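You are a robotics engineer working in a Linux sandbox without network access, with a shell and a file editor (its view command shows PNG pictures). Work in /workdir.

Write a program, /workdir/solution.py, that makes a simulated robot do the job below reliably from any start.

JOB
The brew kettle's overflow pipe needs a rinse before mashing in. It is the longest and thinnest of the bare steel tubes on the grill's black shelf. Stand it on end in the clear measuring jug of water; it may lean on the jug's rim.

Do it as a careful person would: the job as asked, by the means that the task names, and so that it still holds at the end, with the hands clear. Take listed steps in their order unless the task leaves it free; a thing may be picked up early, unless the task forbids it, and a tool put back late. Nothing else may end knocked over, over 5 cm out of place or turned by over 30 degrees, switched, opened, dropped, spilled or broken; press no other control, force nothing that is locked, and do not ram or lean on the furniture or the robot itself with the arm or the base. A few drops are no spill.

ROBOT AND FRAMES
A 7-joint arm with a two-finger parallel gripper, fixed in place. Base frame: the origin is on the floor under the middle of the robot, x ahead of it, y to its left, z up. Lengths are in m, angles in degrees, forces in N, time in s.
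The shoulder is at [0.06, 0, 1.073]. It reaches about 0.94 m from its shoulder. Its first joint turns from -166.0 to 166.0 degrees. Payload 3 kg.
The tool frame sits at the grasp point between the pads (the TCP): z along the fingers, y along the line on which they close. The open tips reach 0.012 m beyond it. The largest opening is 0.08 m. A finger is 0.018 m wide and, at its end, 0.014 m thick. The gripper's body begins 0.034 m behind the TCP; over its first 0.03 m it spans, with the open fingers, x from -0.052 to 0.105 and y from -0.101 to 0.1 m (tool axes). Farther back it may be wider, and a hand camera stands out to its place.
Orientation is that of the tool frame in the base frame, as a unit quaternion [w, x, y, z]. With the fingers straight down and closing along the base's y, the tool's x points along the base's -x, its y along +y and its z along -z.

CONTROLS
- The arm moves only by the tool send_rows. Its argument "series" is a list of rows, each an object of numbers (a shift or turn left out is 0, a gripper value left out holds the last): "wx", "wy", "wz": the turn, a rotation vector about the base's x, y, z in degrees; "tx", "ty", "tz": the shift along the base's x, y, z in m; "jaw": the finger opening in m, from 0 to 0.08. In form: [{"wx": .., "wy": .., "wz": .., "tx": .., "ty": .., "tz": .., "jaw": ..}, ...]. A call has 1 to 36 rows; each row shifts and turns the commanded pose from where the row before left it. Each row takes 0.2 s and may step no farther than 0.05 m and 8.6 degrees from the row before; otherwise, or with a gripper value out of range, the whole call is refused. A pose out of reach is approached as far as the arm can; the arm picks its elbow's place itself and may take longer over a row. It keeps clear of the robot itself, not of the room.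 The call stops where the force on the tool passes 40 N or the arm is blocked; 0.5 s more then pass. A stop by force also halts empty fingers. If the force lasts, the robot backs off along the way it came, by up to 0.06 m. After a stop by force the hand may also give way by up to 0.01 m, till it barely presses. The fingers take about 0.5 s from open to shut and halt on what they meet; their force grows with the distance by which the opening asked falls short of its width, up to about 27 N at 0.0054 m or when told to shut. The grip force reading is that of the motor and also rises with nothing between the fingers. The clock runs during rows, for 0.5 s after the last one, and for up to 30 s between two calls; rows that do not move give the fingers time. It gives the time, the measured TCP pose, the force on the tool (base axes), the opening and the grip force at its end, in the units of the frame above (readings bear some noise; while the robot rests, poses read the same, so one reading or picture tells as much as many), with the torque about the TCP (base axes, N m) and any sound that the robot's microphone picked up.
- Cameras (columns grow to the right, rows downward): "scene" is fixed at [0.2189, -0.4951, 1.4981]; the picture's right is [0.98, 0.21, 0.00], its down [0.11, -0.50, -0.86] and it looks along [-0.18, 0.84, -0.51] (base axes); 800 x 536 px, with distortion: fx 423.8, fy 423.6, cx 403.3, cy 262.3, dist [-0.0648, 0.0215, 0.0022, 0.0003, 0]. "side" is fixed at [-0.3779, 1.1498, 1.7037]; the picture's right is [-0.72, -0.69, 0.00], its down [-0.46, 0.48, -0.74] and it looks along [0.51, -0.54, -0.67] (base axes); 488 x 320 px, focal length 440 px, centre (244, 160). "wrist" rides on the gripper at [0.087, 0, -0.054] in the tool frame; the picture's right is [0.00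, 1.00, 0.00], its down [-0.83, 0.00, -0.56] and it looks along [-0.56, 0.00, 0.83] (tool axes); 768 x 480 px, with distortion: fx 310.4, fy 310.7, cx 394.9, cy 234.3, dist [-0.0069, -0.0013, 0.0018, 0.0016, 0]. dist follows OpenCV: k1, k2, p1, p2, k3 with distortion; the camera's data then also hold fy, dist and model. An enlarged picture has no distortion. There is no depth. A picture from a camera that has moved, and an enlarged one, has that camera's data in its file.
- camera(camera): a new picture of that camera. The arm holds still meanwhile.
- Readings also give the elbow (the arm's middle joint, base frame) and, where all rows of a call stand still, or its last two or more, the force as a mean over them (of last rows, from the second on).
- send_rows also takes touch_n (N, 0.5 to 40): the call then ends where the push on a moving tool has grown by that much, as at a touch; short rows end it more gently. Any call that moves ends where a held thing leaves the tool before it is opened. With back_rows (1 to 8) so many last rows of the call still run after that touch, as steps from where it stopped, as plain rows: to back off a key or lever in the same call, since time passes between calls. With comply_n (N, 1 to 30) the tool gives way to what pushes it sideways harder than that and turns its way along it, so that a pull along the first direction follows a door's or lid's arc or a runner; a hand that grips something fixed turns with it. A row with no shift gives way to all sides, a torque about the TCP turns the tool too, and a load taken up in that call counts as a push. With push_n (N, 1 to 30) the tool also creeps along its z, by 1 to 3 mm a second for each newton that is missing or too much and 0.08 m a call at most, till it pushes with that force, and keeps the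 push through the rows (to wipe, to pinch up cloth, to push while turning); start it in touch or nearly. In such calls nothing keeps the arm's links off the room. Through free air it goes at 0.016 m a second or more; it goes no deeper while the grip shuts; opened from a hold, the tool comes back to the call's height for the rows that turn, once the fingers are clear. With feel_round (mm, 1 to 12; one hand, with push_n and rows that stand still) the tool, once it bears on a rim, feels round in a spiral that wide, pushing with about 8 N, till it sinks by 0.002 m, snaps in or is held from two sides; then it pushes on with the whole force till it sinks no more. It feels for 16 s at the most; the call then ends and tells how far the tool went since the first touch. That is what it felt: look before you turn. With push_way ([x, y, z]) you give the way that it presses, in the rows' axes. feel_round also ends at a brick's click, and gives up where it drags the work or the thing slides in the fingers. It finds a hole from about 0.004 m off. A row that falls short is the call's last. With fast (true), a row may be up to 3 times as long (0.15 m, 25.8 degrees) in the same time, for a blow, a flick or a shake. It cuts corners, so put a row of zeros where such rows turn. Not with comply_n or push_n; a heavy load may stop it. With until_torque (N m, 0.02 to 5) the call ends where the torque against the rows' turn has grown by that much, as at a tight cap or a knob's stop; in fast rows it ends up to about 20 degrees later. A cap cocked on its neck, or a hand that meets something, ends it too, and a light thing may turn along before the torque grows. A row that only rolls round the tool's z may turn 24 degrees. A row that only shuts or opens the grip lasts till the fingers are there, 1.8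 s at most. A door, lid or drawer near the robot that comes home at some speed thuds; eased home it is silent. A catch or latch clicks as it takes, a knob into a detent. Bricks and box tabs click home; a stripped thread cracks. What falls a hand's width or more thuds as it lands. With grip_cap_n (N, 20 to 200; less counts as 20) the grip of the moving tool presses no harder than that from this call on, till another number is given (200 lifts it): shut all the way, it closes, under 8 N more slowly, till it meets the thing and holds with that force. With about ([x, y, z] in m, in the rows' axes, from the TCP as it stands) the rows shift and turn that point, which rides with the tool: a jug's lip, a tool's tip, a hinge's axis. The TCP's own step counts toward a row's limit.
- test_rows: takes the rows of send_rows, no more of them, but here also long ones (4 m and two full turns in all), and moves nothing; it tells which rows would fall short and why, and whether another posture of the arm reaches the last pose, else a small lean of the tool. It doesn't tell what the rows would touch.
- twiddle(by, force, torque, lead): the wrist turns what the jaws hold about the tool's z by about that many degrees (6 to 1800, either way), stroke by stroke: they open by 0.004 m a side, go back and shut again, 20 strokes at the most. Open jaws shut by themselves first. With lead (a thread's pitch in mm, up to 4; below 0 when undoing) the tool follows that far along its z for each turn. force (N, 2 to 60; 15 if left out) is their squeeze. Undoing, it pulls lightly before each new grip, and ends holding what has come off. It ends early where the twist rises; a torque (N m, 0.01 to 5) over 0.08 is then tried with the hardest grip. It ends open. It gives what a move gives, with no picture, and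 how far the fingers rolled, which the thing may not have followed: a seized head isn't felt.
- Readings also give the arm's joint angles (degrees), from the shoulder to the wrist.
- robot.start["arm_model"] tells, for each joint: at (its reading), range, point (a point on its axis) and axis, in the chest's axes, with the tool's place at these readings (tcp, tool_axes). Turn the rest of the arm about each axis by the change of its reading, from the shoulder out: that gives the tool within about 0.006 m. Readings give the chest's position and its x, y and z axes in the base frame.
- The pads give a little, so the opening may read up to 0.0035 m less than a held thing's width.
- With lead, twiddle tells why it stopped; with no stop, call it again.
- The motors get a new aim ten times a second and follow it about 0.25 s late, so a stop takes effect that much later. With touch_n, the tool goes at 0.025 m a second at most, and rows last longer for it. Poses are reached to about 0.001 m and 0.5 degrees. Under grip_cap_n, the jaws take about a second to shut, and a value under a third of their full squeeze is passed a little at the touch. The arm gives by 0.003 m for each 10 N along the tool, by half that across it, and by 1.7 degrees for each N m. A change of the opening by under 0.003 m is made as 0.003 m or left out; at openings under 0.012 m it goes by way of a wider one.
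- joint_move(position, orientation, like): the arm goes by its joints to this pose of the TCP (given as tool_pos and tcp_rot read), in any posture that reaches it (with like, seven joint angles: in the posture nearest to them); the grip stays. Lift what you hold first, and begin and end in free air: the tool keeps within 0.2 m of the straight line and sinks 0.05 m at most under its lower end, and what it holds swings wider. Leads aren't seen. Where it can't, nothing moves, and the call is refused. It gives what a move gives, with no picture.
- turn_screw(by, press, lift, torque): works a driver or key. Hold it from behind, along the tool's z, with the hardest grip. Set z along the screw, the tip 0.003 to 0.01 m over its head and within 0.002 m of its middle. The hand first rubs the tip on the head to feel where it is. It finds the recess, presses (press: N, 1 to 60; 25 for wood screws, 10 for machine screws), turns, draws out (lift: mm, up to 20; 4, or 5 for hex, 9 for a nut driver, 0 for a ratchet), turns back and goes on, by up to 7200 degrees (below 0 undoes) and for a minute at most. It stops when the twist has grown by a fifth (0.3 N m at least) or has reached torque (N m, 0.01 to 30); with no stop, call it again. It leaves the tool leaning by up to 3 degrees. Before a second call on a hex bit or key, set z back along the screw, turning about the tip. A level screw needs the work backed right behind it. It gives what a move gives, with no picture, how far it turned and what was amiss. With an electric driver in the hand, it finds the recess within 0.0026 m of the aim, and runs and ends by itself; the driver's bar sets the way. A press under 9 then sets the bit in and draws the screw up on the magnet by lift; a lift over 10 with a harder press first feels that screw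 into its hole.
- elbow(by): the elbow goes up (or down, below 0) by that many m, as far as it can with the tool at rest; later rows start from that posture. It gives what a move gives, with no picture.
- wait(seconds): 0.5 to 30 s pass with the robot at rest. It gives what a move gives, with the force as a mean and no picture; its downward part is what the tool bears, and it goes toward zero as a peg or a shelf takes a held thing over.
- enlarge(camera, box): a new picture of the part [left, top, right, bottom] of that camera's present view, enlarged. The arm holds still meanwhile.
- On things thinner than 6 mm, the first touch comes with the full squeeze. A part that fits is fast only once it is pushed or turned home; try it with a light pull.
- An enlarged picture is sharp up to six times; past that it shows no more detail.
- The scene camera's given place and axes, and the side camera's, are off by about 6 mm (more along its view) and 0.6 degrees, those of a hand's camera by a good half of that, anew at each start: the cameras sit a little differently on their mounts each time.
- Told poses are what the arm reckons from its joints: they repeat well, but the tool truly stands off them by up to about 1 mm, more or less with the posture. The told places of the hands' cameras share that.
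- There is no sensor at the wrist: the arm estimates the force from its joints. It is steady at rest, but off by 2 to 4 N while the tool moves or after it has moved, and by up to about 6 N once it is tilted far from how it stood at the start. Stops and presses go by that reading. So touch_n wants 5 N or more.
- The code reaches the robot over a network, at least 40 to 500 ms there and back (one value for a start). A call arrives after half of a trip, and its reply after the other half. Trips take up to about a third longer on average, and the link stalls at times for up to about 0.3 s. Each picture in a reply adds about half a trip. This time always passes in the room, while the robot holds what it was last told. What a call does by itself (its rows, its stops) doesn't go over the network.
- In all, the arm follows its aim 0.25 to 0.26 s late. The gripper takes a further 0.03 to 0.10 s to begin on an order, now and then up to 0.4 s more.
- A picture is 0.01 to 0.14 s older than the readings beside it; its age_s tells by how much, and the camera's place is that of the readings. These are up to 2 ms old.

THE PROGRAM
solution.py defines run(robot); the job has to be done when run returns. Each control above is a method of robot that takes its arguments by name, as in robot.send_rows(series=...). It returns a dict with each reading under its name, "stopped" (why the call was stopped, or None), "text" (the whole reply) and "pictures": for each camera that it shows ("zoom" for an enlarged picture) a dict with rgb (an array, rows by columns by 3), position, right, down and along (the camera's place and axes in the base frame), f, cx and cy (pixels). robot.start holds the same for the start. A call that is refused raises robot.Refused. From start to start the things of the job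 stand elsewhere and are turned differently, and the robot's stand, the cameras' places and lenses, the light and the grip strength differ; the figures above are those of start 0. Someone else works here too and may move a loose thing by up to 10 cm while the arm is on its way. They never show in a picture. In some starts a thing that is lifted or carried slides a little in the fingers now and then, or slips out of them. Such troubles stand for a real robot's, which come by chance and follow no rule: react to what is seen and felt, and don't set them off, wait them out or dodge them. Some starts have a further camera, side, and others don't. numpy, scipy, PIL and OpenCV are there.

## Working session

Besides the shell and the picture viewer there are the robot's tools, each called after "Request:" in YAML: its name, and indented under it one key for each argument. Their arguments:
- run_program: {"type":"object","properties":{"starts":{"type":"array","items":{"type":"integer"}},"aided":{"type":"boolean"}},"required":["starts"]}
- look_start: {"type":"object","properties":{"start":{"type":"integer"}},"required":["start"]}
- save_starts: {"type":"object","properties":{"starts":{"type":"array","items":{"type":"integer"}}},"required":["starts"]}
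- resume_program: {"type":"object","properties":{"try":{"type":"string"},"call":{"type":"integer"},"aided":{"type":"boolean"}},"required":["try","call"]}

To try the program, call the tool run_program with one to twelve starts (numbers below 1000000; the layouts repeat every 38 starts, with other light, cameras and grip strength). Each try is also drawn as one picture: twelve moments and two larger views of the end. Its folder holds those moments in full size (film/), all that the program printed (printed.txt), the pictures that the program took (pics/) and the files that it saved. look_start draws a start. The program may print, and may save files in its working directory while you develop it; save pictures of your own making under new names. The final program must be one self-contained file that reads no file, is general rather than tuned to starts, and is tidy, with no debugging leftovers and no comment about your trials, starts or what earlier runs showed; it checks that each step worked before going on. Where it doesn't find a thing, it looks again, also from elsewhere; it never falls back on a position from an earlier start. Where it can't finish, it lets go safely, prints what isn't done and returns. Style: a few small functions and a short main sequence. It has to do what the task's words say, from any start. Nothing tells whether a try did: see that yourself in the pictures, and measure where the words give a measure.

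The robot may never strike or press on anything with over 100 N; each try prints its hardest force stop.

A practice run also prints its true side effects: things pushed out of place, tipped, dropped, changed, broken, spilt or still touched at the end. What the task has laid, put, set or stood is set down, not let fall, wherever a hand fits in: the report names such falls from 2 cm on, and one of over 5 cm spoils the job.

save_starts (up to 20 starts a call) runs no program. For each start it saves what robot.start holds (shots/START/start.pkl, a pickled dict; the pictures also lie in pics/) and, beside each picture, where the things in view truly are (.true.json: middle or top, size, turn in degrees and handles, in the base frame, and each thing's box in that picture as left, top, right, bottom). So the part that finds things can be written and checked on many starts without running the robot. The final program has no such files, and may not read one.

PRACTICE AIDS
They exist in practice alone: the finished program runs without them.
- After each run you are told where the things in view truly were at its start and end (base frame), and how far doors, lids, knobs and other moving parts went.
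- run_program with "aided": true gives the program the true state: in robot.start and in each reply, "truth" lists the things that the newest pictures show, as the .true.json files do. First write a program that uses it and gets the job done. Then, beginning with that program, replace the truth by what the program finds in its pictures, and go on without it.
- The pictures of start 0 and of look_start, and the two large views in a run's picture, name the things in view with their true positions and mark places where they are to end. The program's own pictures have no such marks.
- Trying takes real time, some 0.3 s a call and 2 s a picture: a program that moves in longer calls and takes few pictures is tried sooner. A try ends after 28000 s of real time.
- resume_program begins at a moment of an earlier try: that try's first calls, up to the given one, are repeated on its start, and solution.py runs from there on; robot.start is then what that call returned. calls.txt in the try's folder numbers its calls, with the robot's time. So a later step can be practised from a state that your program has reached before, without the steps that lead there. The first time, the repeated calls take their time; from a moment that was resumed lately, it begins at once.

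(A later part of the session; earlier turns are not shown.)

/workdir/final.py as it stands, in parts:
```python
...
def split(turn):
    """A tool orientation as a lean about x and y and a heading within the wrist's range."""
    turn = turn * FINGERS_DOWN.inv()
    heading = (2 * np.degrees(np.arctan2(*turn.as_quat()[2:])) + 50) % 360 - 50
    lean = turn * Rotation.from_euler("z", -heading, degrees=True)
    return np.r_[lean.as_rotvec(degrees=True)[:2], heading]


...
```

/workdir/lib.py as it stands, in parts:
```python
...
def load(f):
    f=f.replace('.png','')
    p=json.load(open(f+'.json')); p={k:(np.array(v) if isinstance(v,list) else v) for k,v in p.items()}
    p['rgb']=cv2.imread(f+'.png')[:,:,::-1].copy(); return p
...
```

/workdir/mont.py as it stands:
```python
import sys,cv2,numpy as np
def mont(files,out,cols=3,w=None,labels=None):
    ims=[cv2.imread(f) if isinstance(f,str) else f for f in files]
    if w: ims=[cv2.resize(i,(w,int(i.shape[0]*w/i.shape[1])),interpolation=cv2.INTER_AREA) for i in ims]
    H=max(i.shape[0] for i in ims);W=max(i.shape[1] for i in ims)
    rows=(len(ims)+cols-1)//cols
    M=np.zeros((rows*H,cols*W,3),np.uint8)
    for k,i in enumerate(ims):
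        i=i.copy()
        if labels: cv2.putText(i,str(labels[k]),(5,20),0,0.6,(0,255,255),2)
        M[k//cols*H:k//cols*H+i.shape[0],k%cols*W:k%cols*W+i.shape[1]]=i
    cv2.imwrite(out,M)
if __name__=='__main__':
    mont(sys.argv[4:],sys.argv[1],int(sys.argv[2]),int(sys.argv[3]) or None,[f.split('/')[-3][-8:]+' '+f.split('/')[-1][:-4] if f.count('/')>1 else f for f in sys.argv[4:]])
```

```bash
cd /workdir && cat runs/018_start0/log.txt && cat runs/018_start2/log.txt
```

```text
2 locate_pipe 3.9 [0.222 0.66  1.098] 0.0801 (0.154 0.588 0.696) 90 [-167.  -73.  372.] (0.27 0.738 0.762)  
   find_pipe -> ([0.1496 0.5856 0.696 ] -16.5)
4 locate_pipe 14.8 [0.107 0.585 0.959] 0.0801 (0.154 0.588 0.696) 90 [-110.   -3.  243.] (0.27 0.738 0.762)  
   find_pipe -> ([0.1535 0.5917 0.696 ] -16.5)
6 locate_pipe 22.1 [0.192 0.585 0.959] 0.0801 (0.154 0.588 0.696) 90 [-115.    4.  239.] (0.27 0.738 0.762)  
   find_pipe -> ([0.1506 0.5853 0.696 ] -16.5)
   locate_pipe -> ([0.152  0.5885 0.696 ] -16.5)
8 locate_jug 24.7 [0.222 0.66  1.028] 0.0801 (0.154 0.588 0.696) 90 [-128.  -74.  313.] (0.27 0.738 0.762)  
   find_jug -> [0.254 0.74  0.835]
   locate_jug -> ([0.254 0.74  0.835] <view>)
10 pick_up 27.3 [0.222 0.66  1.028] 0.0302 (0.154 0.588 0.696) 90 [-128.  -74.  313.] (0.27 0.738 0.762)  
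11 pick_up 29.9 [0.069 0.614 0.865] 0.0302 (0.154 0.588 0.696) 90 [-89.   0. 169.] (0.27 0.738 0.762)  
12 pick_up 31.4 [0.068 0.613 0.806] 0.0302 (0.154 0.588 0.696) 90 [-89.   0. 110.] (0.27 0.738 0.762)  
13 pick_up 36.0 [0.069 0.613 0.714] 0.0302 (0.154 0.588 0.696) 90 [-89.  -0.  18.] (0.27 0.738 0.762)  
14 pick_up 39.3 [0.069 0.614 0.703] 0.0302 (0.154 0.588 0.696) 90 [-89.  -1.   7.] (0.27 0.738 0.762) stopped in row 12: the force on the tool changed b 
15 pick_up 40.7 [0.069 0.613 0.703] 0.0114 (0.154 0.588 0.696) 90 [-89.   0.   7.] (0.27 0.738 0.762)  
16 pick_up 42.8 [0.069 0.613 0.742] 0.0114 (0.154 0.588 0.735) 90 [-89.   0.   7.] (0.27 0.738 0.762)  
17 pick_up 45.8 [0.068 0.613 0.934] 0.0114 (0.154 0.588 0.927) 90 [-89.  -0.   7.] (0.27 0.738 0.762)  
18 stand_in_jug/locate_jug 52.7 [0.214 0.619 1.027] 0.0114 (0.145 0.619 0.972) 124 [-88.  -0.   7.] (0.27 0.738 0.762)  
   find_jug -> [0.255 0.741 0.835]
   locate_jug -> ([0.255 0.741 0.835] <view>)
   find_held_pipe -> ([-0.197  0.     0.006] [-1.  0.  0.])
20 stand_in_jug 58.0 [0.249 0.671 1.064] 0.0114 (0.256 0.706 0.984) 157 [-88.   1.   7.] (0.27 0.738 0.762)  
22 stand_in_jug 66.6 [0.249 0.67  0.888] 0.0114 (0.256 0.706 0.808) 157 [-88.   0.   7.] (0.27 0.738 0.762)  
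24 stand_in_jug 69.6 [0.249 0.676 0.878] 0.0114 (0.256 0.712 0.798) 157 [-88.   0.   7.] (0.27 0.738 0.762) stopped in row 8: the force on the tool changed by 
25 stand_in_jug 72.7 [0.249 0.676 0.878] 0.0504 (0.254 0.709 0.796) 155 [-88.   2.   4.] (0.27 0.738 0.762)  
26 stand_in_jug 75.5 [0.191 0.657 0.87 ] 0.0504 (0.254 0.709 0.796) 155 [-89.   2.  65.] (0.27 0.738 0.762)  
27 stand_in_jug 78.3 [0.191 0.657 1.034] 0.0504 (0.254 0.709 0.796) 155 [-240.   63.   44.] (0.27 0.738 0.762)  
28  81.4 [0.213 0.741 1.027] 0.0504 (0.254 0.709 0.796) 155 [-95.  30. 215.] (0.27 0.738 0.762)  
   pipe_stands_in -> True
2 locate_pipe 3.1 [0.222 0.66  1.098] 0.08 (0.154 0.588 0.696) 90 [-168.  -71.  372.] (0.284 0.736 0.762)  
   find_pipe -> ([0.1536 0.5925 0.696 ] -15.0)
4 locate_pipe 13.5 [0.112 0.593 0.958] 0.08 (0.154 0.588 0.696) 90 [-113.    4.  240.] (0.284 0.736 0.762)  
   find_pipe -> ([0.1518 0.5858 0.696 ] -15.5)
6 locate_pipe 20.2 [0.196 0.593 0.958] 0.08 (0.154 0.588 0.696) 90 [-111.   -6.  241.] (0.284 0.736 0.762)  
   find_pipe -> ([0.1553 0.591  0.696 ] -15.5)
   locate_pipe -> ([0.1535 0.5884 0.696 ] -15.5)
8 locate_jug 22.2 [0.222 0.66  1.028] 0.08 (0.154 0.588 0.696) 90 [-130.  -71.  313.] (0.284 0.736 0.762)  
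   find_jug -> [0.267 0.735 0.835]
   locate_jug -> ([0.267 0.735 0.835] <view>)
10 pick_up 24.1 [0.223 0.66  1.028] 0.0302 (0.154 0.588 0.696) 90 [-128.  -69.  314.] (0.284 0.736 0.762)  
11 pick_up 26.5 [0.068 0.612 0.866] 0.0302 (0.154 0.588 0.696) 90 [-90.  -2. 169.] (0.284 0.736 0.762)  
12 pick_up 27.7 [0.07  0.611 0.806] 0.0302 (0.154 0.588 0.696) 90 [-86.   0. 111.] (0.284 0.736 0.762)  
13 pick_up 32.1 [0.07  0.612 0.715] 0.0302 (0.154 0.588 0.696) 90 [-87.  -1.  20.] (0.284 0.736 0.762)  
14 pick_up 35.0 [0.07  0.612 0.702] 0.0302 (0.154 0.588 0.696) 90 [-87.  -1.   7.] (0.284 0.736 0.762) stopped in row 12: the force on the tool changed b 
15 pick_up 36.2 [0.07  0.612 0.702] 0.0113 (0.154 0.588 0.696) 90 [-87.  -1.   7.] (0.284 0.736 0.762)  
16 pick_up 38.0 [0.07  0.612 0.742] 0.0112 (0.154 0.588 0.736) 90 [-87.  -0.   6.] (0.284 0.736 0.762)  
17 pick_up 40.8 [0.07  0.612 0.935] 0.0112 (0.154 0.589 0.928) 90 [-87.   1.   7.] (0.284 0.736 0.762)  
18 stand_in_jug/locate_jug 47.5 [0.224 0.614 1.028] 0.0113 (0.155 0.615 0.974) 124 [-87.  -0.   7.] (0.284 0.736 0.762)  
   find_jug -> [0.269 0.733 0.835]
   locate_jug -> ([0.269 0.733 0.835] <view>)
   find_held_pipe -> ([-0.197  0.     0.006] [-1.  0.  0.])
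20 stand_in_jug 52.1 [0.264 0.663 1.064] 0.0112 (0.27 0.698 0.984) 157 [-87.   0.   6.] (0.284 0.736 0.762)  
22 stand_in_jug 60.1 [0.264 0.663 0.887] 0.0112 (0.27 0.698 0.807) 157 [-88.   0.   6.] (0.284 0.736 0.762)  
24 stand_in_jug 62.6 [0.264 0.667 0.877] 0.0113 (0.271 0.703 0.798) 157 [-87.  -0.   7.] (0.284 0.736 0.762) stopped in row 9: the force on the tool changed by 
25 stand_in_jug 65.4 [0.264 0.667 0.877] 0.0503 (0.26 0.716 0.79) 147 [-99. -12.  -0.] (0.284 0.736 0.762)  
26 stand_in_jug 67.0 [0.207 0.649 0.869] 0.0503 (0.26 0.716 0.79) 147 [-99. -13.  60.] (0.284 0.736 0.762)  
27 stand_in_jug 69.6 [0.207 0.649 1.036] 0.0503 (0.26 0.716 0.79) 147 [-253.   49.   39.] (0.284 0.736 0.762)  
28  72.3 [0.226 0.732 1.028] 0.0503 (0.26 0.716 0.79) 147 [-105.   16.  216.] (0.284 0.736 0.762)  
   pipe_stands_in -> True
```

View /workdir/runs/018_start0/film.png

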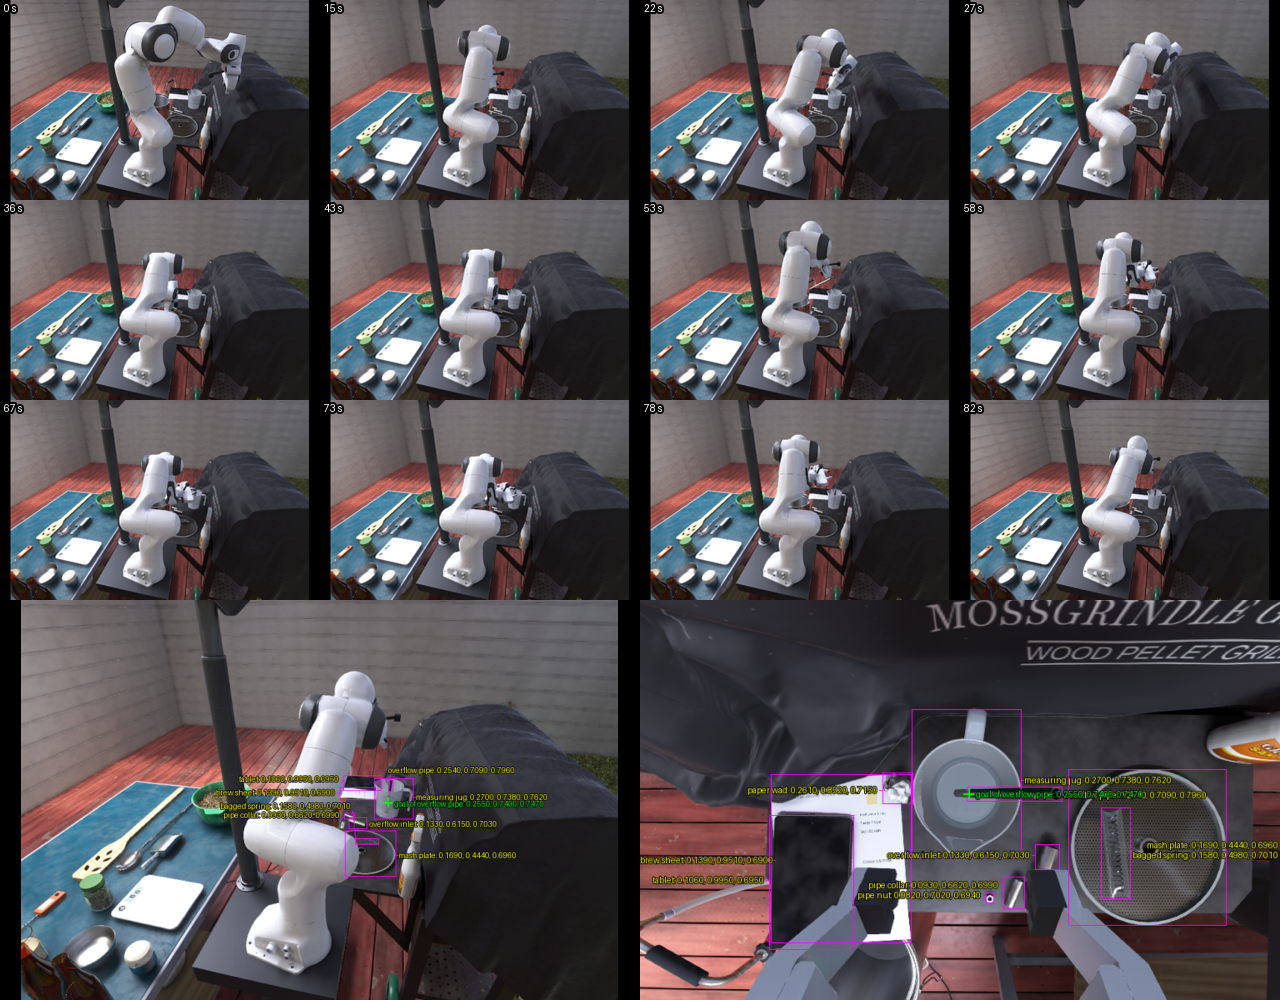

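```bash
cd /workdir && cat > v1.py <<'E'
import pickle,sys,glob,numpy as np,cv2
from mont import mont
f=sys.argv[1]
D=pickle.load(open(f+'/data.pkl','rb'))
ims=[d['pic']['rgb'][:,:,::-1].copy() for d in D]; L=[f"{i} {d['tag']}" for i,d in enumerate(D)]
sel=[int(a) for a in sys.argv[2:]] or range(len(D))
mont([ims[i] for i in sel],'m.png',2,None,[L[i] for i in sel])
print(L)
E
python3 v1.py runs/018_start0 4 5 6 7
```

```text
['0 locate_pipe', '1 locate_pipe', '2 locate_pipe', '3 locate_jug', '4 stand_in_jug/locate_jug', '5 stand_in_jug', '6 stand_in_jug', '7 ']
```

View /workdir/m.png

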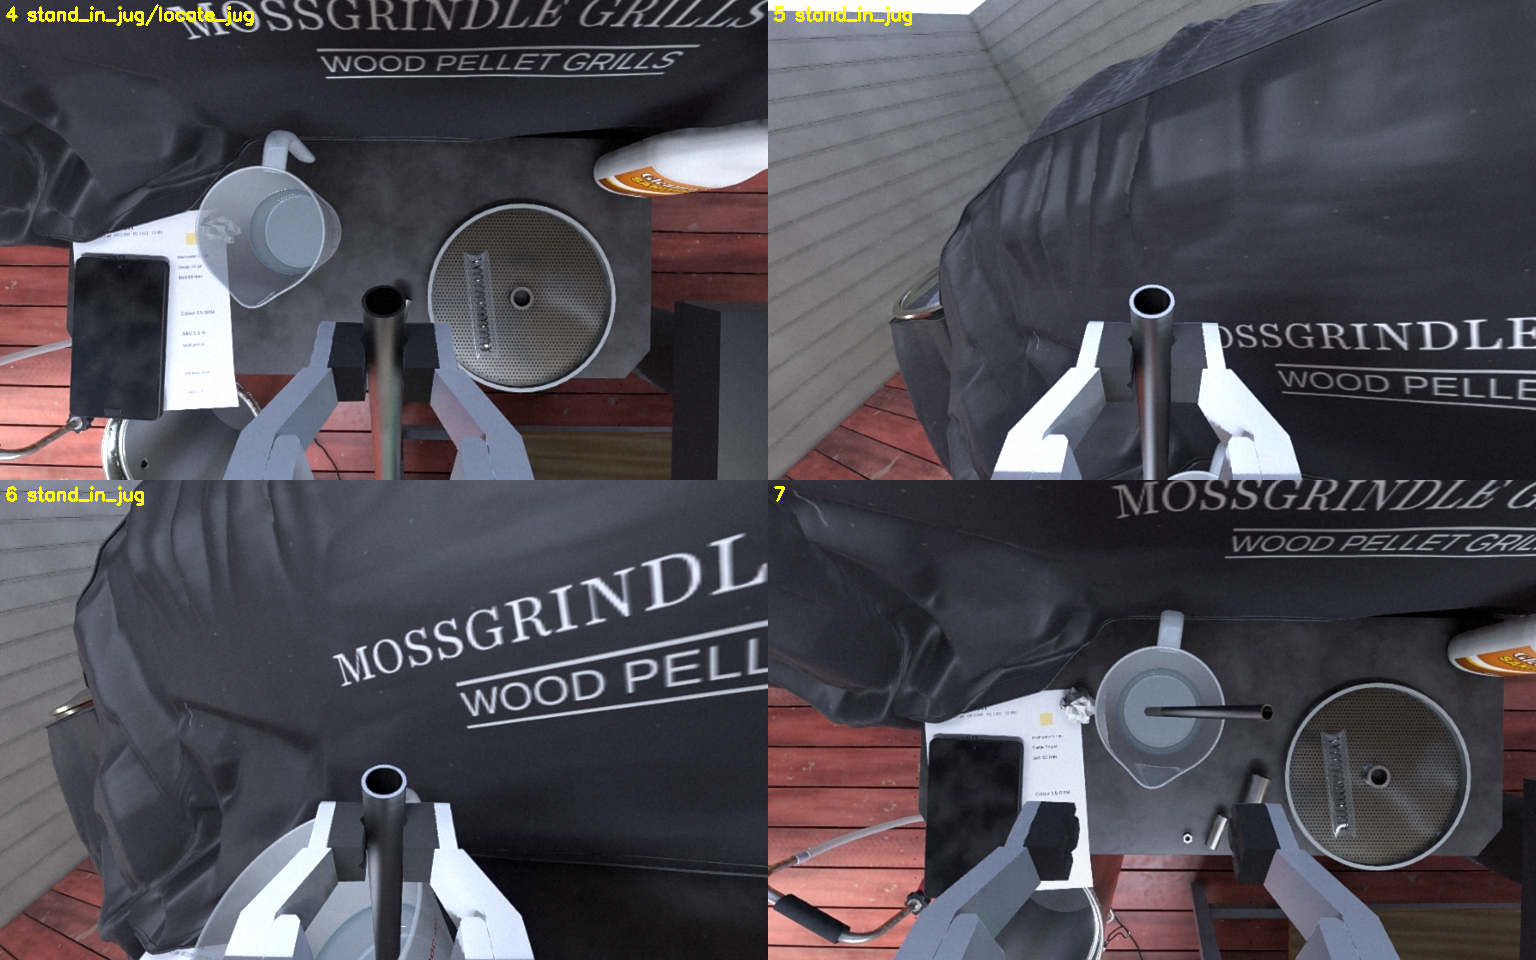

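Request:
run_program:
  starts: [100,101,102,103,104,105,106,107,108,109,110,111]

```text
start 100: the program ran to its end; ended at 78 s after 29 calls; force stops 0; side effects: none; picture: runs/019_start100/film.png
truly, at the start (base frame, m): overflow pipe middle [0.154, 0.588, 0.696], turned 74.0 degrees; measuring jug middle [0.245, 0.73, 0.762], turned 0.0 degrees; bagged spring middle [0.158, 0.498, 0.701], turned -173.0 degrees; spray bottle trigger middle [0.343, 0.331, 0.915], turned to -0.0 degrees (shut 0.0, open 20.0); overflow inlet middle [0.133, 0.615, 0.703], turned -108.0 degrees; mash plate middle [0.169, 0.444, 0.696], turned -90.0 degrees; pipe collar middle [0.094, 0.662, 0.699], turned -112.0 degrees; pipe nut middle [0.082, 0.702, 0.694], turned -90.0 degrees
truly, at the end (base frame, m): overflow pipe middle [0.225, 0.7, 0.796], turned -53.0 degrees; measuring jug middle [0.245, 0.73, 0.762], turned 0.0 degrees; pipe collar middle [0.094, 0.662, 0.699], turned -112.0 degrees; overflow inlet middle [0.133, 0.615, 0.703], turned -107.0 degrees; pipe nut middle [0.082, 0.702, 0.694], turned -90.0 degrees; paper wad middle [0.261, 0.852, 0.715], turned -70.0 degrees; bagged spring middle [0.158, 0.498, 0.701], turned -173.0 degrees; brew sheet middle [0.139, 0.951, 0.69], its own corners [[-0.007, 1.049, 0.683], [0.008, 0.834, 0.684], [0.286, 0.853, 0.69], [0.27, 1.068, 0.69]], 100% lying open; tablet middle [0.106, 0.995, 0.695], turned -92.0 degrees; mash plate middle [0.169, 0.444, 0.696], turned -90.0 degrees; spray bottle trigger middle [0.343, 0.331, 0.915], turned to -0.0 degrees (shut 0.0, open 20.0)
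truly, parts that move: spray bottle trigger turns from 0 (shut) to 20 (open) degrees: -0 at the start, -0 to -0 on the way, -0 at the end; tablet button slides from 0 (shut) to 1 (open) mm: -0 at the start, -0 to -0 on the way, -0 at the end; right lid clip turns from 0 (shut) to 148 (open) degrees: -0 at the start, -0 to -0 on the way, -0 at the end

start 101: the program ran to its end; ended at 72 s after 29 calls; force stops 0; side effects: none; picture: runs/019_start101/film.png
truly, at the start (base frame, m): overflow pipe middle [0.154, 0.638, 0.696], turned 74.0 degrees; measuring jug middle [0.245, 0.78, 0.762], turned 0.0 degrees; spray bottle trigger middle [0.343, 0.381, 0.915], turned to -0.0 degrees (shut 0.0, open 20.0); spray bottle middle [0.338, 0.345, 0.825], turned -98.0 degrees; mash plate middle [0.169, 0.494, 0.696], turned -90.0 degrees; bagged spring middle [0.158, 0.548, 0.701], turned -173.0 degrees
truly, at the end (base frame, m): overflow pipe middle [0.224, 0.753, 0.794], turned -51.0 degrees; measuring jug middle [0.245, 0.78, 0.762], turned 0.0 degrees; pipe collar middle [0.093, 0.712, 0.699], turned -112.0 degrees; overflow inlet middle [0.133, 0.665, 0.703], turned -107.0 degrees; pipe nut middle [0.082, 0.752, 0.694], turned -90.0 degrees; paper wad middle [0.261, 0.902, 0.715], turned -70.0 degrees; bagged spring middle [0.158, 0.548, 0.701], turned -173.0 degrees; brew sheet middle [0.139, 1.001, 0.69], its own corners [[-0.007, 1.099, 0.683], [0.008, 0.884, 0.684], [0.286, 0.903, 0.69], [0.27, 1.118, 0.69]], 100% lying open; tablet middle [0.106, 1.045, 0.695], turned -92.0 degrees; mash plate middle [0.169, 0.494, 0.696], turned -90.0 degrees; spray bottle trigger middle [0.343, 0.381, 0.915], turned to -0.0 degrees (shut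 0.0, open 20.0)
truly, parts that move: spray bottle trigger turns from 0 (shut) to 20 (open) degrees: -0 at the start, -0 to -0 on the way, -0 at the end; tablet button slides from 0 (shut) to 1 (open) mm: -0 at the start, -0 to -0 on the way, -0 at the end; right lid clip turns from 0 (shut) to 148 (open) degrees: -0 at the start, -0 to -0 on the way, -0 at the end

start 102: the program ran to its end; ended at 101 s after 36 calls; force stops 0; side effects: none; picture: runs/019_start102/film.png
truly, at the start (base frame, m): overflow pipe middle [0.154, 0.588, 0.696], turned 74.0 degrees; measuring jug middle [0.245, 0.73, 0.762], turned 0.0 degrees
truly, at the end (base frame, m): overflow pipe middle [0.226, 0.703, 0.794], turned -50.0 degrees; measuring jug middle [0.245, 0.73, 0.762], turned 0.0 degrees; overflow inlet middle [0.133, 0.615, 0.703], turned -108.0 degrees; pipe collar middle [0.094, 0.662, 0.699], turned -112.0 degrees; pipe nut middle [0.082, 0.702, 0.694], turned -90.0 degrees; paper wad middle [0.261, 0.852, 0.715], turned -70.0 degrees; bagged spring middle [0.158, 0.498, 0.701], turned -173.0 degrees; brew sheet middle [0.139, 0.951, 0.69], its own corners [[-0.007, 1.049, 0.683], [0.008, 0.834, 0.684], [0.286, 0.853, 0.69], [0.27, 1.068, 0.69]], 100% lying open; tablet middle [0.106, 0.995, 0.695], turned -92.0 degrees; mash plate middle [0.169, 0.444, 0.696], turned -90.0 degrees; spray bottle trigger middle [0.343, 0.331, 0.915], turned to -0.0 degrees (shut 0.0, open 20.0)
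truly, parts that move: capper lever turns from 0 (shut) to 80 (open) degrees: -0 at the start, -0 to -0 on the way, -0 at the end; spray bottle trigger turns from 0 (shut) to 20 (open) degrees: -0 at the start, -0 to -0 on the way, -0 at the end; tablet button slides from 0 (shut) to 1 (open) mm: -0 at the start, -0 to -0 on the way, -0 at the end; right lid clip turns from 0 (shut) to 148 (open) degrees: -0 at the start, -0 to -0 on the way, -0 at the end

start 103: the program ran to its end; ended at 74 s after 29 calls; force stops 0; side effects: none; picture: runs/019_start103/film.png
truly, at the start (base frame, m): overflow pipe middle [0.154, 0.638, 0.696], turned 74.0 degrees; measuring jug middle [0.245, 0.78, 0.762], turned 0.0 degrees; spray bottle trigger middle [0.343, 0.381, 0.915], turned to -0.0 degrees (shut 0.0, open 20.0); spray bottle middle [0.338, 0.345, 0.825], turned -98.0 degrees; bagged spring middle [0.158, 0.548, 0.701], turned -173.0 degrees; mash plate middle [0.169, 0.494, 0.696], turned -90.0 degrees; overflow inlet middle [0.133, 0.665, 0.703], turned -108.0 degrees
truly, at the end (base frame, m): overflow pipe middle [0.226, 0.753, 0.794], turned -51.0 degrees; measuring jug middle [0.245, 0.78, 0.762], turned 0.0 degrees; pipe collar middle [0.094, 0.712, 0.699], turned -112.0 degrees; overflow inlet middle [0.133, 0.665, 0.703], turned -107.0 degrees; pipe nut middle [0.082, 0.752, 0.694], turned -90.0 degrees; paper wad middle [0.261, 0.902, 0.715], turned -70.0 degrees; bagged spring middle [0.158, 0.548, 0.701], turned -173.0 degrees; brew sheet middle [0.139, 1.001, 0.69], its own corners [[-0.007, 1.099, 0.683], [0.008, 0.884, 0.684], [0.286, 0.903, 0.69], [0.27, 1.118, 0.69]], 100% lying open; tablet middle [0.106,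 1.045, 0.695], turned -92.0 degrees; mash plate middle [0.169, 0.494, 0.696], turned -90.0 degrees; spray bottle trigger middle [0.343, 0.381, 0.915], turned to -0.0 degrees (shut 0.0, open 20.0)
truly, parts that move: spray bottle trigger turns from 0 (shut) to 20 (open) degrees: -0 at the start, -0 to -0 on the way, -0 at the end; tablet button slides from 0 (shut) to 1 (open) mm: -0 at the start, -0 to -0 on the way, -0 at the end; rear lid clip turns from 0 (shut) to 148 (open) degrees: -0 at the start, -0 to -0 on the way, -0 at the end; right lid clip turns from 0 (shut) to 148 (open) degrees: -0 at the start, -0 to -0 on the way, -0 at the end

start 104: the program ran to its end; ended at 75 s after 29 calls; force stops 0; side effects: none; picture: runs/019_start104/film.png
truly, at the start (base frame, m): overflow pipe middle [0.154, 0.588, 0.696], turned 74.0 degrees; measuring jug middle [0.245, 0.73, 0.762], turned 0.0 degrees; spray bottle trigger middle [0.343, 0.331, 0.915], turned to -0.0 degrees (shut 0.0, open 20.0); spray bottle middle [0.338, 0.295, 0.825], turned -98.0 degrees; mash plate middle [0.169, 0.444, 0.696], turned -90.0 degrees; bagged spring middle [0.158, 0.498, 0.701], turned -173.0 degrees
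truly, at the end (base frame, m): overflow pipe middle [0.226, 0.703, 0.794], turned -51.0 degrees; measuring jug middle [0.245, 0.73, 0.762], turned 0.0 degrees; pipe collar middle [0.094, 0.662, 0.699], turned -112.0 degrees; overflow inlet middle [0.133, 0.615, 0.703], turned -107.0 degrees; pipe nut middle [0.082, 0.702, 0.694], turned -90.0 degrees; paper wad middle [0.261, 0.852, 0.715], turned -70.0 degrees; bagged spring middle [0.158, 0.498, 0.701], turned -173.0 degrees; brew sheet middle [0.139, 0.951, 0.69], its own corners [[-0.007, 1.049, 0.683], [0.008, 0.834, 0.684], [0.286, 0.853, 0.69], [0.27, 1.068, 0.69]], 100% lying open; tablet middle [0.106, 0.995, 0.695], turned -92.0 degrees; mash plate middle [0.169, 0.444, 0.696], turned -90.0 degrees; spray bottle trigger middle [0.343, 0.331, 0.915], turned to -0.0 degrees (shut 0.0, open 20.0)
truly, parts that move: spray bottle trigger turns from 0 (shut) to 20 (open) degrees: -0 at the start, -0 to -0 on the way, -0 at the end; tablet button slides from 0 (shut) to 1 (open) mm: -0 at the start, -0 to -0 on the way, -0 at the end; rear lid clip turns from 0 (shut) to 148 (open) degrees: -0 at the start, -0 to -0 on the way, -0 at the end; right lid clip turns from 0 (shut) to 148 (open) degrees: -0 at the start, -0 to -0 on the way, -0 at the end

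start 105: the program ran to its end; ended at 79 s after 29 calls; force stops 0; side effects: none; picture: runs/019_start105/film.png
truly, at the start (base frame, m): overflow pipe middle [0.154, 0.638, 0.696], turned 74.0 degrees; measuring jug middle [0.245, 0.78, 0.762], turned 0.0 degrees; grain bowl middle [-0.421, 0.551, 0.79], turned -75.0 degrees
truly, at the end (base frame, m): overflow pipe middle [0.222, 0.762, 0.79], turned -42.0 degrees; measuring jug middle [0.245, 0.78, 0.762], turned 0.0 degrees; pipe collar middle [0.094, 0.712, 0.699], turned -112.0 degrees; overflow inlet middle [0.133, 0.665, 0.703], turned -108.0 degrees; pipe nut middle [0.082, 0.752, 0.694], turned -90.0 degrees; paper wad middle [0.261, 0.902, 0.715], turned -70.0 degrees; bagged spring middle [0.158, 0.548, 0.701], turned -173.0 degrees; brew sheet middle [0.139, 1.001, 0.69], its own corners [[-0.007, 1.099, 0.683], [0.008, 0.884, 0.684], [0.286, 0.903, 0.69], [0.27, 1.118, 0.69]], 100% lying open; tablet middle [0.106, 1.045, 0.695], turned -92.0 degrees; mash plate middle [0.169, 0.494, 0.696], turned -90.0 degrees; spray bottle trigger middle [0.343, 0.381, 0.915], turned to -0.0 degrees (shut 0.0, open 20.0)
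truly, parts that move: spray bottle trigger turns from 0 (shut) to 20 (open) degrees: -0 at the start, -0 to -0 on the way, -0 at the end; tablet button slides from 0 (shut) to 1 (open) mm: -0 at the start, -0 to -0 on the way, -0 at the end; right lid clip turns from 0 (shut) to 148 (open) degrees: -0 at the start, -0 to -0 on the way, -0 at the end

start 106: the program ran to its end; ended at 89 s after 36 calls; force stops 0; side effects: none; picture: runs/019_start106/film.png
truly, at the start (base frame, m): overflow pipe middle [0.154, 0.588, 0.696], turned 74.0 degrees; measuring jug middle [0.245, 0.73, 0.762], turned 0.0 degrees; grain bowl middle [-0.421, 0.501, 0.79], turned -75.0 degrees
truly, at the end (base frame, m): overflow pipe middle [0.226, 0.712, 0.789], turned -48.0 degrees; measuring jug middle [0.245, 0.73, 0.762], turned 0.0 degrees; overflow inlet middle [0.133, 0.615, 0.703], turned -108.0 degrees; pipe collar middle [0.094, 0.662, 0.699], turned -112.0 degrees; pipe nut middle [0.082, 0.702, 0.694], turned -90.0 degrees; paper wad middle [0.261, 0.852, 0.715], turned -70.0 degrees; bagged spring middle [0.158, 0.498, 0.701], turned -173.0 degrees; brew sheet middle [0.139, 0.951, 0.69], its own corners [[-0.007, 1.049, 0.683], [0.008, 0.834, 0.684], [0.286, 0.853, 0.69], [0.27, 1.068, 0.69]], 100% lying open; tablet middle [0.106, 0.995, 0.695], turned -92.0 degrees; mash plate middle [0.169, 0.444, 0.696], turned -90.0 degrees; spray bottle trigger middle [0.343, 0.331, 0.915], turned to -0.0 degrees (shut 0.0, open 20.0)
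truly, parts that move: spray bottle trigger turns from 0 (shut) to 20 (open) degrees: -0 at the start, -0 to -0 on the way, -0 at the end; tablet button slides from 0 (shut) to 1 (open) mm: -0 at the start, -0 to -0 on the way, -0 at the end; right lid clip turns from 0 (shut) to 148 (open) degrees: -0 at the start, -0 to -0 on the way, -0 at the end

start 107: the program ran to its end; ended at 78 s after 29 calls; force stops 0; side effects: none; picture: runs/019_start107/film.png
truly, at the start (base frame, m): overflow pipe middle [0.154, 0.638, 0.696], turned 74.0 degrees; measuring jug middle [0.245, 0.78, 0.762], turned 0.0 degrees; spray bottle trigger middle [0.343, 0.381, 0.915], turned to -0.0 degrees (shut 0.0, open 20.0); spray bottle middle [0.338, 0.345, 0.825], turned -98.0 degrees
truly, at the end (base frame, m): overflow pipe middle [0.227, 0.762, 0.789], turned -53.0 degrees; measuring jug middle [0.245, 0.78, 0.762], turned 0.0 degrees; overflow inlet middle [0.133, 0.665, 0.703], turned -108.0 degrees; pipe collar middle [0.094, 0.712, 0.699], turned -112.0 degrees; pipe nut middle [0.082, 0.752, 0.694], turned -90.0 degrees; paper wad middle [0.261, 0.902, 0.715], turned -70.0 degrees; bagged spring middle [0.158, 0.548, 0.701], turned -173.0 degrees; brew sheet middle [0.139, 1.001, 0.69], its own corners [[-0.007, 1.099, 0.683], [0.008, 0.884, 0.684], [0.286, 0.903, 0.69], [0.27, 1.118, 0.69]], 100% lying open; tablet middle [0.106, 1.045, 0.695], turned -92.0 degrees; mash plate middle [0.169, 0.494, 0.696], turned -90.0 degrees; spray bottle trigger middle [0.343, 0.381, 0.915], turned to -0.0 degrees (shut 0.0, open 20.0)
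truly, parts that move: spray bottle trigger turns from 0 (shut) to 20 (open) degrees: -0 at the start, -0 to -0 on the way, -0 at the end; tablet button slides from 0 (shut) to 1 (open) mm: -0 at the start, -0 to -0 on the way, -0 at the end; rear lid clip turns from 0 (shut) to 148 (open) degrees: -0 at the start, -0 to -0 on the way, -0 at the end; right lid clip turns from 0 (shut) to 148 (open) degrees: -0 at the start, -0 to -0 on the way, -0 at the end

start 108: the program ran to its end; ended at 73 s after 29 calls; force stops 0; side effects: none; picture: runs/019_start108/film.png
truly, at the start (base frame, m): overflow pipe middle [0.154, 0.588, 0.696], turned 74.0 degrees; measuring jug middle [0.245, 0.73, 0.762], turned 0.0 degrees; spray bottle trigger middle [0.343, 0.331, 0.915], turned to -0.0 degrees (shut 0.0, open 20.0); spray bottle middle [0.338, 0.295, 0.825], turned -98.0 degrees
truly, at the end (base frame, m): overflow pipe middle [0.23, 0.696, 0.797], turned -65.0 degrees; measuring jug middle [0.245, 0.73, 0.762], turned 0.0 degrees; overflow inlet middle [0.133, 0.615, 0.703], turned -108.0 degrees; pipe collar middle [0.093, 0.662, 0.699], turned -112.0 degrees; pipe nut middle [0.082, 0.702, 0.694], turned -90.0 degrees; paper wad middle [0.261, 0.852, 0.715], turned -70.0 degrees; bagged spring middle [0.158, 0.498, 0.701], turned -173.0 degrees; brew sheet middle [0.139, 0.951, 0.69], its own corners [[-0.007, 1.049, 0.683], [0.008, 0.834, 0.684], [0.286, 0.853, 0.69], [0.27, 1.068, 0.69]], 100% lying open; tablet middle [0.106, 0.995, 0.695], turned -92.0 degrees; mash plate middle [0.169, 0.444, 0.696], turned -90.0 degrees; spray bottle trigger middle [0.343, 0.331, 0.915], turned to -0.0 degrees (shut 0.0, open 20.0)
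truly, parts that move: spray bottle trigger turns from 0 (shut) to 20 (open) degrees: -0 at the start, -0 to -0 on the way, -0 at the end; tablet button slides from 0 (shut) to 1 (open) mm: -0 at the start, -0 to -0 on the way, -0 at the end; right lid clip turns from 0 (shut) to 148 (open) degrees: -0 at the start, -0 to -0 on the way, -0 at the end

start 109: the program ran to its end; ended at 72 s after 29 calls; force stops 0; side effects: none; picture: runs/019_start109/film.png
truly, at the start (base frame, m): overflow pipe middle [0.154, 0.638, 0.696], turned 74.0 degrees; measuring jug middle [0.245, 0.78, 0.762], turned 0.0 degrees; spray bottle trigger middle [0.343, 0.381, 0.915], turned to -0.0 degrees (shut 0.0, open 20.0); spray bottle middle [0.338, 0.345, 0.825], turned -98.0 degrees; bagged spring middle [0.158, 0.548, 0.701], turned -173.0 degrees; mash plate middle [0.169, 0.494, 0.696], turned -90.0 degrees; overflow inlet middle [0.133, 0.665, 0.703], turned -108.0 degrees
truly, at the end (base frame, m): overflow pipe middle [0.222, 0.757, 0.792], turned -2.0 degrees; measuring jug middle [0.245, 0.78, 0.762], turned 0.0 degrees; overflow inlet middle [0.133, 0.665, 0.703], turned -107.0 degrees; pipe collar middle [0.093, 0.712, 0.699], turned -112.0 degrees; pipe nut middle [0.082, 0.752, 0.694], turned -90.0 degrees; paper wad middle [0.261, 0.902, 0.715], turned -70.0 degrees; bagged spring middle [0.158, 0.548, 0.701], turned -173.0 degrees; brew sheet middle [0.139, 1.001, 0.69], its own corners [[-0.007, 1.099, 0.683], [0.008, 0.884, 0.684], [0.286, 0.903, 0.69], [0.27, 1.118, 0.69]], 100% lying open; tablet middle [0.106, 1.045, 0.695], turned -92.0 degrees; mash plate middle [0.169, 0.494, 0.696], turned -90.0 degrees; spray bottle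 trigger middle [0.343, 0.381, 0.915], turned to -0.0 degrees (shut 0.0, open 20.0)
truly, parts that move: spray bottle trigger turns from 0 (shut) to 20 (open) degrees: -0 at the start, -0 to -0 on the way, -0 at the end; tablet button slides from 0 (shut) to 1 (open) mm: -0 at the start, -0 to -0 on the way, -0 at the end; right lid clip turns from 0 (shut) to 148 (open) degrees: -0 at the start, -0 to -0 on the way, -0 at the end

start 110: the program ran to its end; ended at 78 s after 29 calls; force stops 0; side effects: none; picture: runs/019_start110/film.png
truly, at the start (base frame, m): overflow pipe middle [0.154, 0.588, 0.696], turned 74.0 degrees; measuring jug middle [0.245, 0.73, 0.762], turned 0.0 degrees; spray bottle trigger middle [0.343, 0.331, 0.915], turned to -0.0 degrees (shut 0.0, open 20.0); spray bottle middle [0.338, 0.295, 0.825], turned -98.0 degrees; mash plate middle [0.169, 0.444, 0.696], turned -90.0 degrees; bagged spring middle [0.158, 0.498, 0.701], turned -173.0 degrees
truly, at the end (base frame, m): overflow pipe middle [0.226, 0.703, 0.794], turned -52.0 degrees; measuring jug middle [0.245, 0.73, 0.762], turned 0.0 degrees; pipe collar middle [0.094, 0.662, 0.699], turned -112.0 degrees; overflow inlet middle [0.133, 0.615, 0.703], turned -108.0 degrees; pipe nut middle [0.082, 0.702, 0.694], turned -90.0 degrees; paper wad middle [0.261, 0.852, 0.715], turned -70.0 degrees; bagged spring middle [0.158, 0.498, 0.701], turned -173.0 degrees; brew sheet middle [0.139, 0.951, 0.69], its own corners [[-0.007, 1.049, 0.683], [0.008, 0.834, 0.684], [0.286, 0.853, 0.69], [0.27, 1.068, 0.69]], 100% lying open; tablet middle [0.106, 0.995, 0.695], turned -92.0 degrees; mash plate middle [0.169, 0.444, 0.696], turned -90.0 degrees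; spray bottle trigger middle [0.343, 0.331, 0.915], turned to -0.0 degrees (shut 0.0, open 20.0)
truly, parts that move: spray bottle trigger turns from 0 (shut) to 20 (open) degrees: -0 at the start, -0 to -0 on the way, -0 at the end; tablet button slides from 0 (shut) to 1 (open) mm: -0 at the start, -0 to -0 on the way, -0 at the end; right lid clip turns from 0 (shut) to 148 (open) degrees: -0 at the start, -0 to -0 on the way, -0 at the end

start 111: the program ran to its end; ended at 72 s after 29 calls; force stops 0; side effects: none; picture: runs/019_start111/film.png
truly, at the start (base frame, m): overflow pipe middle [0.154, 0.588, 0.696], turned 74.0 degrees; measuring jug middle [0.245, 0.73, 0.762], turned 0.0 degrees; spray bottle trigger middle [0.343, 0.331, 0.915], turned to -0.0 degrees (shut 0.0, open 20.0); bagged spring middle [0.158, 0.498, 0.701], turned -173.0 degrees; mash plate middle [0.169, 0.444, 0.696], turned -90.0 degrees; spray bottle middle [0.338, 0.295, 0.825], turned -98.0 degrees; overflow inlet middle [0.133, 0.615, 0.703], turned -108.0 degrees
truly, at the end (base frame, m): overflow pipe middle [0.227, 0.7, 0.796], turned -51.0 degrees; measuring jug middle [0.245, 0.73, 0.762], turned 0.0 degrees; pipe collar middle [0.093, 0.662, 0.699], turned -112.0 degrees; overflow inlet middle [0.133, 0.615, 0.703], turned -107.0 degrees; pipe nut middle [0.082, 0.702, 0.694], turned -90.0 degrees; paper wad middle [0.261, 0.852, 0.715], turned -70.0 degrees; bagged spring middle [0.158, 0.498, 0.701], turned -173.0 degrees; brew sheet middle [0.139, 0.951, 0.69], its own corners [[-0.007, 1.049, 0.683], [0.008, 0.834, 0.684], [0.286, 0.853, 0.69], [0.27, 1.068, 0.69]], 100% lying open; tablet middle [0.106, 0.995, 0.695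], turned -92.0 degrees; mash plate middle [0.169, 0.444, 0.696], turned -90.0 degrees; spray bottle trigger middle [0.343, 0.331, 0.915], turned to -0.0 degrees (shut 0.0, open 20.0)
truly, parts that move: spray bottle trigger turns from 0 (shut) to 20 (open) degrees: -0 at the start, -0 to -0 on the way, -0 at the end; tablet button slides from 0 (shut) to 1 (open) mm: -0 at the start, -0 to -0 on the way, -0 at the end; right lid clip turns from 0 (shut) to 148 (open) degrees: -0 at the start, -0 to -0 on the way, -0 at the end
```

```bash
cd /workdir && for d in runs/019_start*; do echo $d; grep -E "locate_pipe ->|locate_jug ->|stopped|SHORT" $d/log.txt | cut -c1-110; done
```

```text
runs/019_start100
   locate_pipe -> ([0.1535 0.5879 0.696 ] -15.75)
   locate_jug -> ([0.232 0.731 0.835] <view>)
14 pick_up 36.9 [0.071 0.612 0.702] 0.0304 stopped in row 12: the force on the tool changed b 
   locate_jug -> ([0.227 0.733 0.835] <view>)
24 stand_in_jug 66.0 [0.222 0.669 0.876] 0.0113 stopped in row 10: the force on the tool changed b 
runs/019_start101
   locate_pipe -> ([0.1528 0.6377 0.696 ] -15.75)
   locate_jug -> ([0.227 0.778 0.835] <view>)
14 pick_up 34.3 [0.069 0.662 0.702] 0.0299 stopped in row 12: the force on the tool changed b 
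   locate_jug -> ([0.227 0.779 0.835] <view>)
24 stand_in_jug 61.9 [0.222 0.715 0.878] 0.0117 stopped in row 10: the force on the tool changed b 
runs/019_start102
   locate_pipe -> ([0.1538 0.5874 0.696 ] -16.5)
   locate_jug -> ([0.229 0.73  0.835] <view>)
21 pick_up 57.5 [0.07  0.612 0.702] 0.0297 stopped in row 11: the force on the tool changed b 
   locate_jug -> ([0.23  0.729 0.835] <view>)
31 stand_in_jug 89.0 [0.225 0.663 0.877] 0.0112 stopped in row 9: the force on the tool changed by 
runs/019_start103
   locate_pipe -> ([0.1566 0.6372 0.696 ] -16.25)
   locate_jug -> ([0.232 0.783 0.835] <view>)
14 pick_up 34.2 [0.073 0.662 0.703] 0.0303 stopped in row 11: the force on the tool changed b 
   locate_jug -> ([0.228 0.784 0.835] <view>)
24 stand_in_jug 63.1 [0.222 0.721 0.874] 0.0114 stopped in row 11: the force on the tool changed b 
runs/019_start104
   locate_pipe -> ([0.1546 0.5882 0.696 ] -16.0)
   locate_jug -> ([0.23  0.731 0.835] <view>)
14 pick_up 35.4 [0.071 0.612 0.702] 0.0303 stopped in row 11: the force on the tool changed b 
   locate_jug -> ([0.228 0.733 0.835] <view>)
24 stand_in_jug 63.9 [0.222 0.67  0.874] 0.0112 stopped in row 11: the force on the tool changed b 
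runs/019_start105
   locate_pipe -> ([0.1534 0.6376 0.696 ] -15.75)
   locate_jug -> ([0.227 0.778 0.835] <view>)
14 pick_up 38.2 [0.07  0.662 0.702] 0.0304 stopped in row 12: the force on the tool changed b 
   locate_jug -> ([0.229 0.779 0.835] <view>)
24 stand_in_jug 68.1 [0.224 0.715 0.878] 0.0115 stopped in row 9: the force on the tool changed by 
runs/019_start106
   locate_pipe -> ([0.1544 0.5877 0.696 ] -16.5)
   locate_jug -> ([0.228 0.728 0.835] <view>)
21 pick_up 50.8 [0.071 0.613 0.702] 0.0301 stopped in row 12: the force on the tool changed b 
   locate_jug -> ([0.23  0.728 0.835] <view>)
31 stand_in_jug 78.5 [0.226 0.66  0.882] 0.0115 stopped in row 6: the force on the tool changed by 
runs/019_start107
   locate_pipe -> ([0.1548 0.6367 0.696 ] -16.25)
   locate_jug -> ([0.229 0.778 0.835] <view>)
14 pick_up 37.3 [0.071 0.661 0.702] 0.0295 stopped in row 12: the force on the tool changed b 
   locate_jug -> ([0.23  0.779 0.835] <view>)
24 stand_in_jug 66.8 [0.224 0.715 0.877] 0.0112 stopped in row 9: the force on the tool changed by 
runs/019_start108
   locate_pipe -> ([0.1533 0.5875 0.696 ] -16.25)
   locate_jug -> ([0.227 0.728 0.835] <view>)
14 pick_up 34.8 [0.07  0.612 0.702] 0.0296 stopped in row 11: the force on the tool changed b 
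   locate_jug -> ([0.23  0.728 0.835] <view>)
24 stand_in_jug 62.7 [0.224 0.661 0.878] 0.0113 stopped in row 8: the force on the tool changed by 
runs/019_start109
   locate_pipe -> ([0.1549 0.6377 0.696 ] -16.5)
   locate_jug -> ([0.229 0.779 0.835] <view>)
14 pick_up 33.0 [0.072 0.663 0.702] 0.0298 stopped in row 11: the force on the tool changed b 
   locate_jug -> ([0.232 0.779 0.835] <view>)
24 stand_in_jug 61.3 [0.226 0.715 0.876] 0.0112 stopped in row 11: the force on the tool changed b 
runs/019_start110
   locate_pipe -> ([0.1547 0.5887 0.696 ] -15.75)
   locate_jug -> ([0.23  0.73  0.835] <view>)
14 pick_up 37.3 [0.071 0.612 0.703] 0.0299 stopped in row 11: the force on the tool changed b 
   locate_jug -> ([0.23  0.73  0.835] <view>)
24 stand_in_jug 66.4 [0.225 0.666 0.876] 0.0115 stopped in row 10: the force on the tool changed b 
runs/019_start111
   locate_pipe -> ([0.1536 0.5882 0.696 ] -16.5)
   locate_jug -> ([0.229 0.73  0.835] <view>)
14 pick_up 34.2 [0.07  0.614 0.703] 0.0304 stopped in row 11: the force on the tool changed b 
   locate_jug -> ([0.229 0.731 0.835] <view>)
24 stand_in_jug 61.6 [0.224 0.666 0.878] 0.0114 stopped in row 10: the force on the tool changed b 
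```

```bash
cd /workdir && cat > v2.py <<'E'
import pickle,sys,glob,numpy as np,cv2
from mont import mont
pat,idx=sys.argv[1],int(sys.argv[2]); box=[int(a) for a in sys.argv[3:7]] if len(sys.argv)>6 else None
ims=[];L=[]
for f in sorted(glob.glob(pat+'/data.pkl')):
    D=pickle.load(open(f,'rb')); im=D[idx]['pic']['rgb'][:,:,::-1].copy()
    if box: im=im[box[1]:box[3],box[0]:box[2]]
    ims.append(im);L.append(f.split('/')[1][-8:])
mont(ims,'m.png',int(sys.argv[7]) if len(sys.argv)>7 else 4,None,L)
E
python3 v2.py 'runs/019*' 4 284 240 484 480 6; cp m.png m2.png; python3 v2.py 'runs/019*' 5 284 240 484 480 6; python3 -c "
import cv2,numpy as np
cv2.imwrite('m.png',np.vstack([cv2.imread('m2.png'),cv2.imread('m.png')]))"
```

```text
(no output)
```

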